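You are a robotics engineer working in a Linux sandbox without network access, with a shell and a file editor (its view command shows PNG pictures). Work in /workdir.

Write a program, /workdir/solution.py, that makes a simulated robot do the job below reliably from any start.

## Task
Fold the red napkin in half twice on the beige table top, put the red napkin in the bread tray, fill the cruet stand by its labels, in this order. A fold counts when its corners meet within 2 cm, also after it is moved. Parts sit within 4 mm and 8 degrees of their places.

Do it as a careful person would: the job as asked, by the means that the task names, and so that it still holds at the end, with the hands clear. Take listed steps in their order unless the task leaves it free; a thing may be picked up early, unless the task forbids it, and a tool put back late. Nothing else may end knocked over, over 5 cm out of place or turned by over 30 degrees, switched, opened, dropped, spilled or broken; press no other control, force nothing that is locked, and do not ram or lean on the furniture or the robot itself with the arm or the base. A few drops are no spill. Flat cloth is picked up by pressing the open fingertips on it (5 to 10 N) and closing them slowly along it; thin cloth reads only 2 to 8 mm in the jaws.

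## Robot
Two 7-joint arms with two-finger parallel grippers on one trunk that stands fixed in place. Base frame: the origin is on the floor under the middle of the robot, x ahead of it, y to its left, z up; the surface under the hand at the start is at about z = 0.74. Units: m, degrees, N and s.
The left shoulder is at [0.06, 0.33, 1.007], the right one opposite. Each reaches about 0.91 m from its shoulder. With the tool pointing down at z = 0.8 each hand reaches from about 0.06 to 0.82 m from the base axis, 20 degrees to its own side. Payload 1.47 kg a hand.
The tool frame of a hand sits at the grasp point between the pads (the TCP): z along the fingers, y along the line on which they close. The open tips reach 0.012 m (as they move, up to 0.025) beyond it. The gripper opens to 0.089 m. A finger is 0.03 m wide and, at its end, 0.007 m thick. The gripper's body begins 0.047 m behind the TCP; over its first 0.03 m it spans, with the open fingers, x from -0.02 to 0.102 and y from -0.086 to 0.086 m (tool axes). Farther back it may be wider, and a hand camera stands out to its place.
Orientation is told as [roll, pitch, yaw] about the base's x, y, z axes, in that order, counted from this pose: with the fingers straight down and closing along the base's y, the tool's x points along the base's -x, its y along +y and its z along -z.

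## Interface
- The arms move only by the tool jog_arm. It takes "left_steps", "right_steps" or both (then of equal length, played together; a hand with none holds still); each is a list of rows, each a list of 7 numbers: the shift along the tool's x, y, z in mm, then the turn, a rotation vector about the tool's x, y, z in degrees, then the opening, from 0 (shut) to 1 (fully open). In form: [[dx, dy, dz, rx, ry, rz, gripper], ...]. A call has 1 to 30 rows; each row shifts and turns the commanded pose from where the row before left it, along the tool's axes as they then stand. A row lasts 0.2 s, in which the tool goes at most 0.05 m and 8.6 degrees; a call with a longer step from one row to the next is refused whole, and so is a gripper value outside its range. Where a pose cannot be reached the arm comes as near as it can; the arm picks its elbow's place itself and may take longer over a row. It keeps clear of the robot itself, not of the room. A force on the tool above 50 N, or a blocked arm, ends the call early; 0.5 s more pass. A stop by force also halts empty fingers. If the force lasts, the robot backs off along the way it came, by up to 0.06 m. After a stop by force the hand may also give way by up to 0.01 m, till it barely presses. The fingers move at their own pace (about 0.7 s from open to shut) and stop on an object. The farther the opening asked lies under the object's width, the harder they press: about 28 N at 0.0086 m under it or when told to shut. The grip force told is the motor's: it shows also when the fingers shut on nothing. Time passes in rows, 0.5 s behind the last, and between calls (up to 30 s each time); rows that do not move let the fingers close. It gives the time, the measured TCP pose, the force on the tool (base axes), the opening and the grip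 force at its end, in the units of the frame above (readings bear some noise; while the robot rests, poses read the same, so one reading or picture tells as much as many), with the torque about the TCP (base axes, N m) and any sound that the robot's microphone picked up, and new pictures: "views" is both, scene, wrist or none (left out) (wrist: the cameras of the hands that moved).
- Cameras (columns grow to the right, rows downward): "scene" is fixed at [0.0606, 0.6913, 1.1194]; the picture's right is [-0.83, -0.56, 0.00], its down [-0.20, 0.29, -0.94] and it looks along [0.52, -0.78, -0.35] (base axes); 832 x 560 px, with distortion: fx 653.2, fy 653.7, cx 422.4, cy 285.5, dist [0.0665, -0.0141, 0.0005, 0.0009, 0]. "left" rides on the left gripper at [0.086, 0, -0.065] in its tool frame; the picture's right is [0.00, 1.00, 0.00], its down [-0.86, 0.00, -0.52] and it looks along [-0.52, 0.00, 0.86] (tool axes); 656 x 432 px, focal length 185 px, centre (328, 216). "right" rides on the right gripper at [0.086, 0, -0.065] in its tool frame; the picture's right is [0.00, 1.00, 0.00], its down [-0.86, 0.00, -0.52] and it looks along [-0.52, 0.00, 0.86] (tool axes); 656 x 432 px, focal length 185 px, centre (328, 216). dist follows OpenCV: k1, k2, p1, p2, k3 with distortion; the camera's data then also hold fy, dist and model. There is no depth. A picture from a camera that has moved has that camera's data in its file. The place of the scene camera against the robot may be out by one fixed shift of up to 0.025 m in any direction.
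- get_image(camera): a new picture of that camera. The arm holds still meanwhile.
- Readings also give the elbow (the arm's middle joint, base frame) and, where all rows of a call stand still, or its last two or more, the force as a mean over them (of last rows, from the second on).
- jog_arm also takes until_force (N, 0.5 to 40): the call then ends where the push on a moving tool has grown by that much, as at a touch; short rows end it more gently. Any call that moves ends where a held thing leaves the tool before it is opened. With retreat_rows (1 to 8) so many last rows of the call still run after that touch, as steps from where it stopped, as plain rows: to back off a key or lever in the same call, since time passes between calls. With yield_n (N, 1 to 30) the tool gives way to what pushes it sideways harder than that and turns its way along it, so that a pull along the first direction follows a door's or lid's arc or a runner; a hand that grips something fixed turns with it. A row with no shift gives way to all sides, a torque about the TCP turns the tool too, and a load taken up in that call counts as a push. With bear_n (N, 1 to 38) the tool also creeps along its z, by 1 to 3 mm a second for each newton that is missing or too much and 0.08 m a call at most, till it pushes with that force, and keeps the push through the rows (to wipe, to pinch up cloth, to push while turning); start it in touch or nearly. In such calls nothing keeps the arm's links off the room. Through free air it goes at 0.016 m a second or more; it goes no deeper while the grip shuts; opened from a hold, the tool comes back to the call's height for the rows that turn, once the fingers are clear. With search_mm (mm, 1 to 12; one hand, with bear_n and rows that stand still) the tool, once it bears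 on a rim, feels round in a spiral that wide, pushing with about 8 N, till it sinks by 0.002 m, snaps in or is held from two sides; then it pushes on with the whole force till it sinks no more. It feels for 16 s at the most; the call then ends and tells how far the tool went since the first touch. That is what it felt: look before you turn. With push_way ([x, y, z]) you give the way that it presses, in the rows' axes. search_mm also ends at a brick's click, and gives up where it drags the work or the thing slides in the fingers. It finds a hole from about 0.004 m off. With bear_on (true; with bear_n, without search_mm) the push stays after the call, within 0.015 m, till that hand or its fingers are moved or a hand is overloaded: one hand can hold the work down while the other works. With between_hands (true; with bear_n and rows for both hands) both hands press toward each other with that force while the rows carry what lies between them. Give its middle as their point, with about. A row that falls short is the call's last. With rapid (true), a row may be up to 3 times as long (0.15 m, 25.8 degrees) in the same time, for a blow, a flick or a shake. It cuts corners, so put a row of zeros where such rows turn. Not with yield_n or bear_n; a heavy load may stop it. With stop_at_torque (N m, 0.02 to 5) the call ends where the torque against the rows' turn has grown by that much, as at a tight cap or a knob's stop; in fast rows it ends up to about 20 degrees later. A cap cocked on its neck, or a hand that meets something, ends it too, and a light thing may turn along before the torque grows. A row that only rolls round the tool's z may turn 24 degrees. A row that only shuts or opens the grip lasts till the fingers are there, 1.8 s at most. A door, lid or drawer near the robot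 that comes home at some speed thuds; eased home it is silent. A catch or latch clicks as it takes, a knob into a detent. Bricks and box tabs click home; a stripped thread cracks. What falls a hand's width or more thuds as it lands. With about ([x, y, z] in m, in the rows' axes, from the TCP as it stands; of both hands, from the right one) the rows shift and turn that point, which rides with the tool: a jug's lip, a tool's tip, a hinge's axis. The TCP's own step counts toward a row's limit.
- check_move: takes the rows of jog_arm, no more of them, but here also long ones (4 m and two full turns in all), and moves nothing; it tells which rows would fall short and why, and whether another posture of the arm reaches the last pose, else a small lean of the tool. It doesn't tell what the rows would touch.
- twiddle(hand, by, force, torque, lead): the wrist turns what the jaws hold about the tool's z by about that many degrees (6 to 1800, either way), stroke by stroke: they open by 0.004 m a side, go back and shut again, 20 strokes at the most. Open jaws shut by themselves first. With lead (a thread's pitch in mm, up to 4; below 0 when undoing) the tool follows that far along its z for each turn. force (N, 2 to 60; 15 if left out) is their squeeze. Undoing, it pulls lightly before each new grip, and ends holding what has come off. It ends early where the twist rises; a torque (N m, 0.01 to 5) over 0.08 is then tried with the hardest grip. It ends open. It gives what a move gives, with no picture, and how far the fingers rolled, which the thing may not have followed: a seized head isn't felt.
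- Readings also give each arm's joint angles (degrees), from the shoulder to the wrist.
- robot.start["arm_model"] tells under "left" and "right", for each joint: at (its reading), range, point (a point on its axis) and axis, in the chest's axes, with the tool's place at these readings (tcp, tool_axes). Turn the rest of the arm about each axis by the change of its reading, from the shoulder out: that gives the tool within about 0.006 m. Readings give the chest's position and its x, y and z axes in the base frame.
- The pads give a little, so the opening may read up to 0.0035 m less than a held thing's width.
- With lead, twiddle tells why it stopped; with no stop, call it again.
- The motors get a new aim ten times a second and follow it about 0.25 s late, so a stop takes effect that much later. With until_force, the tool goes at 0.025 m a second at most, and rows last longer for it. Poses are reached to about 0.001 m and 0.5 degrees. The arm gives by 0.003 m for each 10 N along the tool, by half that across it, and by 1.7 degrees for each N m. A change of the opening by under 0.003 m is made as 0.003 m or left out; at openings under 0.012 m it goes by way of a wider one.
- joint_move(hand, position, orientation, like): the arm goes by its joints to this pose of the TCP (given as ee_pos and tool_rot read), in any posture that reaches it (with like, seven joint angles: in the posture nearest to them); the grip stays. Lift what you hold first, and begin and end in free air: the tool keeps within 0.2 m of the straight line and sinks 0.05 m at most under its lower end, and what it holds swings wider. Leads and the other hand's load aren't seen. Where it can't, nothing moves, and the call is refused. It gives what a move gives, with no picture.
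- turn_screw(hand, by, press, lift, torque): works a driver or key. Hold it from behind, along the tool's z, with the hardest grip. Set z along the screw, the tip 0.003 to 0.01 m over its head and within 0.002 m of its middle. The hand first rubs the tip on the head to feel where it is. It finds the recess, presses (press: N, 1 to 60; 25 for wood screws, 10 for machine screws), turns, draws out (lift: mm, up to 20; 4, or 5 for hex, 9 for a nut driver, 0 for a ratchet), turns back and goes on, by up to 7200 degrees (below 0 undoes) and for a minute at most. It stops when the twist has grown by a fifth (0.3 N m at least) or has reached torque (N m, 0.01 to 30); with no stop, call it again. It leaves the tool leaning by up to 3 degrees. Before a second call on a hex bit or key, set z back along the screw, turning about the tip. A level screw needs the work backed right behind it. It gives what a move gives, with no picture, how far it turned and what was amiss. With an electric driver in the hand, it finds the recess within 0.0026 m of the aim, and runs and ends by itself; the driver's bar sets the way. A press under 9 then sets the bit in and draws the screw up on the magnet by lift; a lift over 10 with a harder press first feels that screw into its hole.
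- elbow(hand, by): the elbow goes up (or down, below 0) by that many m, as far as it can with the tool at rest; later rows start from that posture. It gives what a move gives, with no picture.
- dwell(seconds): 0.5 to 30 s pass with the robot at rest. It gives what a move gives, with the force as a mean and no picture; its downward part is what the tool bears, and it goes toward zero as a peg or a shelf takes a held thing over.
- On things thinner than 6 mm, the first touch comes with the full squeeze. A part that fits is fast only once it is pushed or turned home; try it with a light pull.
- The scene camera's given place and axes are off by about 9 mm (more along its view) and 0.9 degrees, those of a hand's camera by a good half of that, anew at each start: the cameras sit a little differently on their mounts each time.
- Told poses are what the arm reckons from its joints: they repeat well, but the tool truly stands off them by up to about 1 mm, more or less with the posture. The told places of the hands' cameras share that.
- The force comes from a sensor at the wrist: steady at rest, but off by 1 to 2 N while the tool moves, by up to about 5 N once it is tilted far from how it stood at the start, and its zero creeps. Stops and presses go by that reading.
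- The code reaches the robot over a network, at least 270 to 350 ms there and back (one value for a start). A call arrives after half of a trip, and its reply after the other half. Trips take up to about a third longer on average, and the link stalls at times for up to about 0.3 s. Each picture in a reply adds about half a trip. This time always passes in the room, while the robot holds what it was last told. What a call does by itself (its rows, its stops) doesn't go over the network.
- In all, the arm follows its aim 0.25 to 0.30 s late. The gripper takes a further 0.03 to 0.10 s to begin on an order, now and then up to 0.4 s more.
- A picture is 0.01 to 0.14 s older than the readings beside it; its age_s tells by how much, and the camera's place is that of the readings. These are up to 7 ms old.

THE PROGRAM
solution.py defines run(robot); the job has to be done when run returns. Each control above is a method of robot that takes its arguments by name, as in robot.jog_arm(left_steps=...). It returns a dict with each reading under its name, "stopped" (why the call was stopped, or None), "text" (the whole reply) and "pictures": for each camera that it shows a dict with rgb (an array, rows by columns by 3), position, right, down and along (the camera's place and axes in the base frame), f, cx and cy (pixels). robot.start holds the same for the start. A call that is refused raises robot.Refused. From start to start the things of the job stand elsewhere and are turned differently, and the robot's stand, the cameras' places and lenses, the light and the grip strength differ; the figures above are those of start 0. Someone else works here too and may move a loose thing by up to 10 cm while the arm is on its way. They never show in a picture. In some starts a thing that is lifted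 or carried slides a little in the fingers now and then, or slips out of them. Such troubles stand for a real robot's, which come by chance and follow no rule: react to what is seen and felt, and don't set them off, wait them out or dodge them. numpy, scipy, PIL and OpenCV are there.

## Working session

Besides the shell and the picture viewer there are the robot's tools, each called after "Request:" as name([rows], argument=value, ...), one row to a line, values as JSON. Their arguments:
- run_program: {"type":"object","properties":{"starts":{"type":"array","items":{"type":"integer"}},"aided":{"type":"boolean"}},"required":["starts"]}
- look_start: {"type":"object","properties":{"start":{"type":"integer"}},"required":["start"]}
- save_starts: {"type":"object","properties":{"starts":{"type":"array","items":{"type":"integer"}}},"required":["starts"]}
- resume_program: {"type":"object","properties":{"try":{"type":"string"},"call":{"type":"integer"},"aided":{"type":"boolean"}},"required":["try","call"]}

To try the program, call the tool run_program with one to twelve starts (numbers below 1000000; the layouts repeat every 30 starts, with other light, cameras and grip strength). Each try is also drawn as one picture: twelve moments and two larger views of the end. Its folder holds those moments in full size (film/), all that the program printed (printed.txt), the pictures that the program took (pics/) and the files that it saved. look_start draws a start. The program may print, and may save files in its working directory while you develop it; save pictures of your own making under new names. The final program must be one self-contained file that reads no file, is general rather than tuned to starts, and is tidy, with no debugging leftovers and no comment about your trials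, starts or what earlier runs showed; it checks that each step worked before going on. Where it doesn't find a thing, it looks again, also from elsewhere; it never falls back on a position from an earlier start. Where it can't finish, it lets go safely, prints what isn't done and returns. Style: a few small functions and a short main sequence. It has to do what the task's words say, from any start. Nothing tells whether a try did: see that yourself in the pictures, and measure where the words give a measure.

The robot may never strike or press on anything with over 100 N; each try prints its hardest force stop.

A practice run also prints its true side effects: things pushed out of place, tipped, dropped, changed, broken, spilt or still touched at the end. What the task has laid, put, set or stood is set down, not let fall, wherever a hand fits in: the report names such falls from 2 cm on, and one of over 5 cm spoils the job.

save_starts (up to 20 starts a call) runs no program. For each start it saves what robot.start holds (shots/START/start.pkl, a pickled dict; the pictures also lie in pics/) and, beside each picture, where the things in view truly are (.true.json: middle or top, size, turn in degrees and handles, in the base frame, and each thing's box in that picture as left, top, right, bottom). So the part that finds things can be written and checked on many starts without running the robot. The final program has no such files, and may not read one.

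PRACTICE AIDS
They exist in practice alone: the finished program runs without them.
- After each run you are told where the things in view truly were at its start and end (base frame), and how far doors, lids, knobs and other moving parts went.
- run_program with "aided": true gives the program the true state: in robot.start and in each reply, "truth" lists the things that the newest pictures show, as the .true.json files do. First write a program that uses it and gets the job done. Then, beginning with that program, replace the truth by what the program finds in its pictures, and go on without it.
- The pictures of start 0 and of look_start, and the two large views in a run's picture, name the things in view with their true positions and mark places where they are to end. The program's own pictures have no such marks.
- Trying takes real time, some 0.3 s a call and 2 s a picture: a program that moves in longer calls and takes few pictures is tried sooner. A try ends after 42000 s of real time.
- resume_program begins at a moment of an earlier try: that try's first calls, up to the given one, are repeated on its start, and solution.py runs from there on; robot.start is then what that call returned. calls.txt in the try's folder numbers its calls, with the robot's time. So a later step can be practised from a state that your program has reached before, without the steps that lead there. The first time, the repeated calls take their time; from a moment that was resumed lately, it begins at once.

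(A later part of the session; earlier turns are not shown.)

```bash
cd /workdir; wc -l src/*.py w/x10.py w/mid.py; cat src/a_base.py src/b_rig.py
```

```text
  185 src/a_base.py
  212 src/b_rig.py
  174 src/c_find.py
  152 src/d_napkin.py
   78 src/dev.py
  276 src/e_cruets.py
  610 src/f_cloth.py
   67 src/g_main.py
   58 w/x10.py
   83 w/mid.py
 1895 total
"""Fold the napkin in half twice, lay it in the bread tray, then fill the cruet stand.

Lengths are in metres and angles in degrees, in the base frame. A hand's pose is
(x, y, z, spin, lean_x, lean_y): spin is the bearing of the camera side of the hand, and
lean is how far the fingers point towards +x and +y instead of straight down.
"""
import itertools
from collections import namedtuple

import cv2
import numpy as np
from scipy.ndimage import gaussian_filter1d, map_coordinates, maximum_filter1d, minimum_filter1d
from scipy.optimize import least_squares, linear_sum_assignment
from scipy.spatial.transform import Rotation

HANDS = ("left", "right")
TABLE_Z = 0.74
OPEN, FINGERTIP = 0.0887, 0.024
UP, DOWN = np.array([0.0, 0.0, 1.0]), np.diag([-1.0, 1.0, -1.0])


class Failed(Exception):
    """A step could not be finished."""


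# ---------------------------------------------------------------- geometry

def vec(*parts):
    return np.hstack(parts).astype(float)


def norm(v):
    return np.linalg.norm(v, axis=-1)


def unit(v):
    return v / np.maximum(norm(v), 1e-9)[..., None]


def heading(angle):
    return np.stack([np.cos(np.radians(angle)), np.sin(np.radians(angle))], -1)


def bearing(v):
    return np.degrees(np.arctan2(v[..., 1], v[..., 0]))


def left_of(v):
    return np.stack([-v[..., 1], v[..., 0]], -1)


def wrap(angle, middle=0, period=360):
    return (angle - middle + period / 2) % period + middle - period / 2


def grid(*ranges):
    return np.stack(np.meshgrid(*ranges, indexing="ij"), -1).reshape(-1, len(ranges))


def at_height(places, z):
    return np.concatenate([places[..., :2], np.full(places.shape[:-1] + (1,), z)], -1)


def turned(rotvec):
    return Rotation.from_rotvec(np.reshape(rotvec, (-1, 3)), degrees=True).as_matrix().reshape(np.shape(rotvec) + (3,))


def tool_axes(pose):
    """The tool's x, y and z as columns, for one pose or many."""
    spin, lean_x, lean_y = np.moveaxis(pose[..., 3:6], -1, 0)
    return (turned(np.stack([lean_y, -lean_x, 0 * spin], -1))
            @ turned(np.stack([0 * spin, 0 * spin, spin + 180], -1)) @ DOWN)


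def box(centre, half, rotvec=(0, 0, 0), rounding=0.0):
    return vec(centre), vec(half), turned(rotvec), rounding


def distance_to(points, boxes):
    """Signed distance from each point to the nearest box."""
    nearest = np.full(points.shape[:-1], 1.0)
    for centre, half, axes, rounding in boxes:
        out = np.abs((points - centre) @ axes) - half
        nearest = np.minimum(nearest, norm(np.maximum(out, 0)) + np.minimum(out.max(-1), 0) - rounding)
    return nearest


def room_for(centres, radii, boxes):
    """Least distance from a set of balls to the boxes."""
    return (distance_to(centres, boxes) - radii).min(-1)


# ---------------------------------------------------------------- kinematics

FOLDED = vec(30, -45, 0, 90, 0, 135, 90)


class Arm:
    """Kinematics and bulk of one arm; every method works on many postures at once."""

    def __init__(self, start, hand):
        model, chest = start["arm_model"][hand], vec(start["chest position"])
        self.sign = 1 if hand == "left" else -1
        self.points, self.axes = np.array(model["point"]) + chest, unit(np.array(model["axis"]))
        self.tcp, self.tool = model["tcp"] + chest, np.array(model["tool_axes"]).T
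        self.zero, self.limits = vec(model["at"]), np.array(model["range"]) + [6, -6]
        self.shoulder = self.points[0]

    def forward(self, joints):
        """TCP, tool axes, and the point and axis of each joint."""
        rot, shift = np.tile(np.eye(3), (len(joints), 1, 1)), np.zeros((len(joints), 3))
        points, axes = [], []
        for point, axis, angle in zip(self.points, self.axes, (joints - self.zero).T):
            points.append(rot @ point + shift)
            axes.append(rot @ axis)
            rot = rot @ turned(np.outer(angle, axis))
            shift = points[-1] - rot @ point
        return rot @ self.tcp + shift, rot @ self.tool, np.stack(points, 1), np.stack(axes, 1)

    def inverse(self, poses, swing):
        """Joint angles with the third one held at swing, and whether they reach the poses."""
        outward, goal = bearing(poses[:, :2] - self.shoulder[:2]), tool_axes(poses)
        joints = np.tile(vec(0, 15, 0, 95, 0, 60, 0), (len(poses), 1))
        joints[:, 2] = swing
        joints[:, 0] = -self.sign * outward - 0.7 * joints[:, 2]
        joints[:, 6] = self.sign * (poses[:, 3] - outward)
        for _ in range(25):
            tcp, tool, points, axes = self.forward(joints)
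            error = np.c_[poses[:, :3] - tcp, 0.3 * Rotation.from_matrix(goal @ tool.mT).as_rotvec()]
            slopes = np.concatenate([np.cross(axes, tcp[:, None] - points), 0.3 * axes], 2)
            slopes[:, 2] = 0
            step = np.degrees(slopes @ np.linalg.solve(slopes.mT @ slopes + 2e-4 * np.eye(6), error[..., None]))[..., 0]
            joints = np.clip(joints + step / np.maximum(1, norm(step) / 30)[:, None], *self.limits.T)
        return joints, (norm(error) < 0.001) & (joints[:, 3] > 30) & (joints[:, 5] > 8)

    def in_reach(self, pose):
        """The pose with the least further lean about the fingertips that the arm needs; low down, both tips stay level."""
        angles, radial = vec(0, 8, -8, 15, -15, 22, -22, 30, -30, 38, -38, 45, -45), unit(pose[:2] - self.shoulder[:2])
        leans = np.concatenate([np.outer(angles[:7 if pose[2] < 0.79 else 0], heading(pose[3])), np.outer(angles, radial)])
        poses = pose + np.c_[np.zeros((len(leans), 4)), leans]
        tools = tool_axes(poses)
        poses[:, :3] += 0.015 * np.abs(tools[:, 2:, 0]) * UP - FINGERTIP * (tools[..., 2] + UP)
        return poses[self.inverse(poses, 0)[1].argmax()]

    def balls(self, joints, opening=OPEN):
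        """Centres and radii of balls that cover the arm, with a margin, and its hand."""
        tcp, tool, points, axes = self.forward(joints)
        elbow, wrist = points[:, 3], points[:, 5]
        knee = wrist - axes[:, 4] * ((wrist - elbow) * axes[:, 4]).sum(1, keepdims=True)
        spine = np.stack([elbow, knee, 0.7 * knee + 0.3 * wrist, 0.4 * knee + 0.6 * wrist, wrist], 1)
        links = np.concatenate([spine, spine - 0.08 * axes[:, [3, 3, 3, 5, 5]], points[:, 6:]], 1)
        hand, radii = hand_balls(tcp, tool, opening)
        return np.concatenate([links, hand], 1), np.r_[np.full(links.shape[1], 0.066), radii]

    def clearance(self, joints, opening, boxes):
        return room_for(*self.balls(joints, opening), boxes)

    def route(self, start, goal, boxes):
        """Postures that lead to goal: straight there, or by way of others where that gives more room."""
        stops = np.array([start, goal, np.r_[goal[:6], start[6]], np.r_[start[:6], goal[6]]]
                         + [vec(base, *FOLDED[1:]) for base in (start[0], FOLDED[0])]
                         + [vec(40, -15, 0, 120, 0, 75, roll) for roll in (start[6], goal[6])])
        legs = np.linspace(stops[:, None] + 0 * stops, stops + 0 * stops[:, None], 12)
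        lack = np.maximum(0.02 - self.clearance(legs.reshape(-1, 7), OPEN, boxes), 0).reshape(legs.shape[:3])
        cost = 1 + np.abs(legs[-1] - legs[0]).max(-1) / 90 + 10 * lack.sum(0) + 300 * np.maximum(np.diff(lack, axis=0), 0).sum(0)
        ways = [(0, *between, 1) for count in range(3) for between in itertools.permutations(range(2, len(stops)), count)]
        return stops[list(min(ways, key=lambda way: cost[way[:-1], way[1:]].sum())[1:])]


def hand_balls(tcp, tool, opening):
    """Centres and radii of balls that cover a hand with its camera."""
    finger = [(x, side * (opening / 2 + y), z, r) for x in (-0.011, 0.011) for side in (-1, 1)
              for y, z, r in ((0.004, 0.02, 0.005), (0.004, 0.005, 0.005), (0.018, -0.018, 0.011),
                              (0.025, -0.035, 0.012), (0.03, -0.052, 0.012))]
    body = [(0, y, z, 0.04) for y in (-0.022, 0.022) for z in (-0.105, -0.14)]
    balls = np.array(finger + body + [(0.086, 0, -0.07, 0.03), (0.06, 0, -0.11, 0.02)])
    return tcp[..., None, :] + balls[:, :3] @ tool.mT, balls[:, 3]


def furniture(table):
    """Keep-out zones round the table's middle: the cabinet, its handle, the mixer and the leaflet."""
    middle = vec(table, TABLE_Z)
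    return [box(middle + (0.25, -0.895, 0), (0.5, 0.5, 2)), box(middle + (-0.28, -0.92, 0), (0.04, 0.5, 0.52)),
            box(middle + (-0.1, 0.75, 0), (0.25, 0.3, 0.2)),
            box(middle + (0.235, 0.035, 0.124), (0.17, 0.285, 0.01), (0, -54, 0))]


# ---------------------------------------------------------------- cameras

class View:
    """One picture of a hand's camera, put right by how the camera sits on its mount (mm and degrees, picture axes)."""

    def __init__(self, picture, mount=np.zeros(6)):
        axes = np.c_[picture["right"], picture["down"], picture["along"]]
        self.position, self.axes = picture["position"] + axes @ mount[:3] / 1000, axes @ turned(mount[3:])
        self.focal, self.middle = picture["f"], vec(picture["cx"], picture["cy"]) - 0.5
        self.rgb = picture["rgb"].astype(np.float32)
        self.clear = np.ones(self.rgb.shape[:2], np.float32)
        self.tones = cv2.GaussianBlur(np.log(self.rgb + 20), (0, 0), 0.6)
        self.warmth = self.tones[..., 0] - self.tones[..., 2]
        down, right = np.gradient(self.tones, axis=(0, 1))
        self.slopes = np.stack([(right * right).sum(2), (right * down).sum(2), (down * down).sum(2)], -1)

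    def hide_fingers(self, tcp, tool, width):
        """Mark the pixels that the fingers, and anything between them, may cover."""
        tip, half = 0.012 if width > 0.085 else 0.026, width / 2
        finger = np.array([(0.017, 0, 0), (0.017, 0.011, 0), (0.017, 0.014, -0.025), (0.02, 0.04, -0.036),
                           (0.02, 0.05, -0.055), (-0.017, 0, -0.055), (-0.017, -0.001, 0)]) + (0, half, tip)
        shapes = [self.project(tcp + finger * (1, side, 1) @ tool.T).astype(np.int32) for side in (-1, 1)]
        for shape in shapes if width > 0.045 else [np.concatenate(shapes)]:
            cv2.fillConvexPoly(self.clear, cv2.convexHull(shape), 0)
        self.clear[shapes[0][4, 1]:] = 0
        return self

    def balance(self, table):
        """Measure colours against the table top's, as (brightness, red less green, green less blue)."""
        points = at_height(table + grid(np.arange(-0.35, 0.12, 0.01), np.arange(-0.35, 0.35, 0.01)), TABLE_Z)
        colours = self.tones @ np.float32([[1 / 3, 1, 0], [1 / 3, -1, 1], [1 / 3, 0, -1]])
        self.colours = colours - np.median(self.sample(colours, points)[self.sees(points)], 0)
        return self

    def project(self, points):
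        rays = (points - self.position) @ self.axes
        return self.middle + self.focal * rays[..., :2] / np.maximum(rays[..., 2:], 1e-3)

    def sample(self, image, points):
        """An image derived from the picture, read at these points; 0 outside it."""
        pixels = self.project(points).astype(np.float32).reshape(-1, 1, 2)
        parts = [cv2.remap(image, pixels[i:i + 30000], None, cv2.INTER_LINEAR) for i in range(0, len(pixels), 30000)]
        return np.concatenate(parts).reshape(points.shape[:-1] + image.shape[2:])

    def sees(self, points):
        return self.sample(self.clear, points) > 0.99


# Stretches of an open finger's outline as its camera sees it (tool axes, mm).
FINGER_OUTLINE = np.array([[(15, 50.2, 10.1), (15, 48, 10.1)], [(10, 44.5, 10), (-10, 44.5, 10)],
                           [(-15, 44.9, 7), (-15, 44.9, -16)], [(15, 53.1, -18), (15, 52.7, -6)],
                           [(15, 52.1, 2), (15, 52, 9)]]) / 1000


def calibrate(pictures, tcp, tool):
    """How the camera sits on its mount, from where its open fingers show in the pictures."""
    view = View(pictures[-1])
    bright = np.max([p["rgb"].mean(2) for p in pictures], 0)
    lines = tcp + np.stack([FINGER_OUTLINE, FINGER_OUTLINE[:, ::-1] * (1, -1, 1)]).reshape(-1, 2, 3) @ tool.T
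    points = (np.linspace(lines[:, 0], lines[:, 1], 5, axis=1).reshape(-1, 3) - view.position) @ view.axes
    outward = left_of(unit(view.project(lines[:, 1]) - view.project(lines[:, 0]))).repeat(5, 0)

    def pixels(mount):
        rays = (points - mount[..., None, :3] / 1000) @ turned(mount[..., 3:])
        return view.middle + view.focal * rays[..., :2] / rays[..., 2:]

    def shade(where):
        return np.log(map_coordinates(bright, [where[..., 1], where[..., 0]], order=1) + 10)

    mounts, steps = grid(*[np.arange(-21, 22, 1.5)] * 3, *[[0]] * 3), np.linspace(-3.5, 3.5, 29)
    mount = mounts[(shade(pixels(mounts) + 1.5 * outward) - shade(pixels(mounts) - 1.5 * outward)).sum(1).argmax()]
    for _ in range(5):
        rise = np.maximum(np.diff(shade(pixels(mount)[:, None] + steps[:, None] * outward[:, None])), 0) ** 2 + 1e-9
        edge = pixels(mount) + outward * (rise @ (steps[1:] + steps[:-1]) / 2 / rise.sum(1))[:, None]
        mount = least_squares(lambda guess: np.r_[((pixels(guess) - edge) * outward).sum(1), (4, 2, 1.5) * guess[3:]],
                              mount, loss="soft_l1", f_scale=0.5).x
    return mount


# ---------------------------------------------------------------- motion

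class Rig:
    """The robot, its latest readings, and what is known about its cameras and the table's place."""

    def __init__(self, robot):
        self.robot, self.reading = robot, robot.start
        self.arms = {hand: Arm(robot.start, hand) for hand in HANDS}
        self.opening = dict.fromkeys(HANDS, OPEN)
        self.mounts, self.table = dict.fromkeys(HANDS, np.zeros(6)), None

    def call(self, control, **arguments):
        self.reading = getattr(self.robot, control)(**arguments)
        return self.reading["stopped"]

    def joints(self, hand):
        return vec(self.reading[hand + "_joint angles"])

    def width(self, hand):
        return self.reading[hand + "_grip_width"]

    def tool(self, hand):
        return Rotation.from_euler("xyz", self.reading[hand + "_tool_rot"], degrees=True).as_matrix() @ DOWN

    def pose(self, hand):
        tcp, tool = vec(self.reading[hand + "_ee_pos"]), self.tool(hand)
        lean = np.degrees(np.arccos(min(1, -tool[2, 2]))) * unit(tool[:2, 2])
        spin = bearing(turned([-lean[1], lean[0], 0]) @ tool[:, 0])
        arm = self.arms[hand]
        return vec(tcp, wrap(spin, bearing(tcp - arm.shoulder) + arm.sign * self.joints(hand)[6]), lean)

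    def picture(self, hand):
        return self.robot.get_image(camera=hand)["pictures"][hand]

    def look(self, hand):
        view = View(self.picture(hand), self.mounts[hand])
        return view.hide_fingers(self.pose(hand)[:3], self.tool(hand), self.width(hand))

    def move(self, ways, step=0.04, **options):
        """Take each hand along straight lines through its waypoints; returns why it stopped early, if it did.

        A waypoint may give: to (the pose or its first part), by (a shift), z, spin, lean, opening, rows.
        """
        ways = {hand: way if isinstance(way, list) else [way] for hand, way in ways.items()}
        paths = {hand: [vec(self.pose(hand), self.opening[hand])] for hand in ways}
        for points in itertools.zip_longest(*ways.values(), fillvalue={}):
            goals = [waypoint(path[-1], point) for path, point in zip(paths.values(), points)]
            spans = [goal - path[-1] for path, goal in zip(paths.values(), goals)]
            count = max([p.get("rows", 1) for p in points] + [norm(s[:3]) / step for s in spans]
                        + [(abs(s[3]) + norm(s[4:6])) / 8 for s in spans])
            for path, goal in zip(paths.values(), goals):
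                path.extend(np.linspace(path[-1], goal, int(np.ceil(count)) + 1)[1:])
        rows = {hand: as_rows(np.array(path)) for hand, path in paths.items()}
        for first in range(0, len(next(iter(rows.values()))), 30):
            part = {hand: rows[hand][first:first + 30] for hand in rows}
            stopped = self.call("jog_arm", **{hand + "_steps": part[hand] for hand in part}, **options)
            self.opening.update({hand: part[hand][-1][6] * OPEN for hand in part})
            if stopped:
                return stopped
            slack = 0.03 if "bear_n" in options else 0.012
            if any(norm(self.pose(hand)[:3] - paths[hand][first + len(part[hand])][:3]) > slack for hand in part):
                log('SHORT', [(h, self.pose(h), paths[h][-1]) for h in part])
                return "fell short"
        return None

    def swing(self, hand, joints, halvings=2):
        """Go straight to a posture by the joints, in shorter legs if the robot refuses."""
        tcp, tool = self.arms[hand].forward(joints[None])[:2]
        angles = Rotation.from_matrix(tool[0] @ DOWN).as_euler("xyz", degrees=True)
        try:
            return self.call("joint_move", hand=hand, position=tcp[0].tolist(), orientation=angles.tolist(),
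                             like=joints.tolist())
        except self.robot.Refused:
            if not halvings:
                return "refused"
        return self.swing(hand, (self.joints(hand) + joints) / 2, halvings - 1) or self.swing(hand, joints, halvings - 1)

    def go_to(self, hand, joints):
        """Bring a raised hand to a posture, round the furniture and the other arm."""
        other = other_hand(hand)
        centres, radii = self.arms[other].balls(self.joints(other)[None])
        boxes = [box(centre, (0, 0, 0), rounding=radius) for centre, radius in zip(centres[0], radii) if radius > 0.025]
        if self.table is not None:
            boxes += furniture(self.table) + [box(vec(self.table, TABLE_Z), (0.38, 0.36, 0.1))]
        for _ in range(3):
            if np.abs(joints - self.joints(hand)).max() < 3:
                return
            if not any(self.swing(hand, stop) for stop in self.arms[hand].route(self.joints(hand), joints, boxes)):
                return
            self.move({hand: dict(by=(0, 0.03 * np.sign(0.05 - self.pose(hand)[1]), 0.03))})
        raise Failed(f"the {hand} arm finds no way")

    def travel(self, hand, pose):
        """Go to a pose through free air, with the elbow as square as the furniture allows."""
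        arm, swings = self.arms[hand], vec(0, -20, -40)
        joints, reached = arm.inverse(np.tile(arm.in_reach(pose), (3, 1)), swings)
        room = np.minimum(arm.clearance(joints, OPEN, [] if self.table is None else furniture(self.table)), 0.03)
        self.go_to(hand, joints[np.where(reached, room + 1e-4 * swings, -1).argmax()])

    def travel_both(self, poses):
        """Move both hands, first the one whose goal is farther from the other hand."""
        for hand in sorted(HANDS, key=lambda hand: -norm(poses[hand][:3] - self.pose(other_hand(hand))[:3])):
            self.travel(hand, poses[hand])

    def rest(self, hand):
        """Bring a raised hand to its resting place, out of the other one's way."""
        if hand == "left":
            self.travel(hand, vec(0.28, 0.42, 1.1, 20, 0, 0))
        else:
            self.go_to(hand, FOLDED)


def other_hand(hand):
    return HANDS[hand == "left"]


def waypoint(state, point):
    """The pose and opening that a waypoint asks for, starting from state."""
    state = state.copy()
    for key, first in (("to", 0), ("z", 2), ("spin", 3), ("lean", 4), ("opening", 6)):
        if key in point:
            state[first:first + np.size(point[key])] = point[key]
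    state[:3] += point.get("by", 0)
    return state


def as_rows(path):
    tools = tool_axes(path)
    shifts = (np.diff(path[:, :3], axis=0)[:, None] @ tools[:-1])[:, 0]
    turns = Rotation.from_matrix(tools[:-1].mT @ tools[1:]).as_rotvec(degrees=True)
    return np.c_[1000 * shifts, turns, np.clip(path[1:, 6] / OPEN, 0, 1)].tolist()
```

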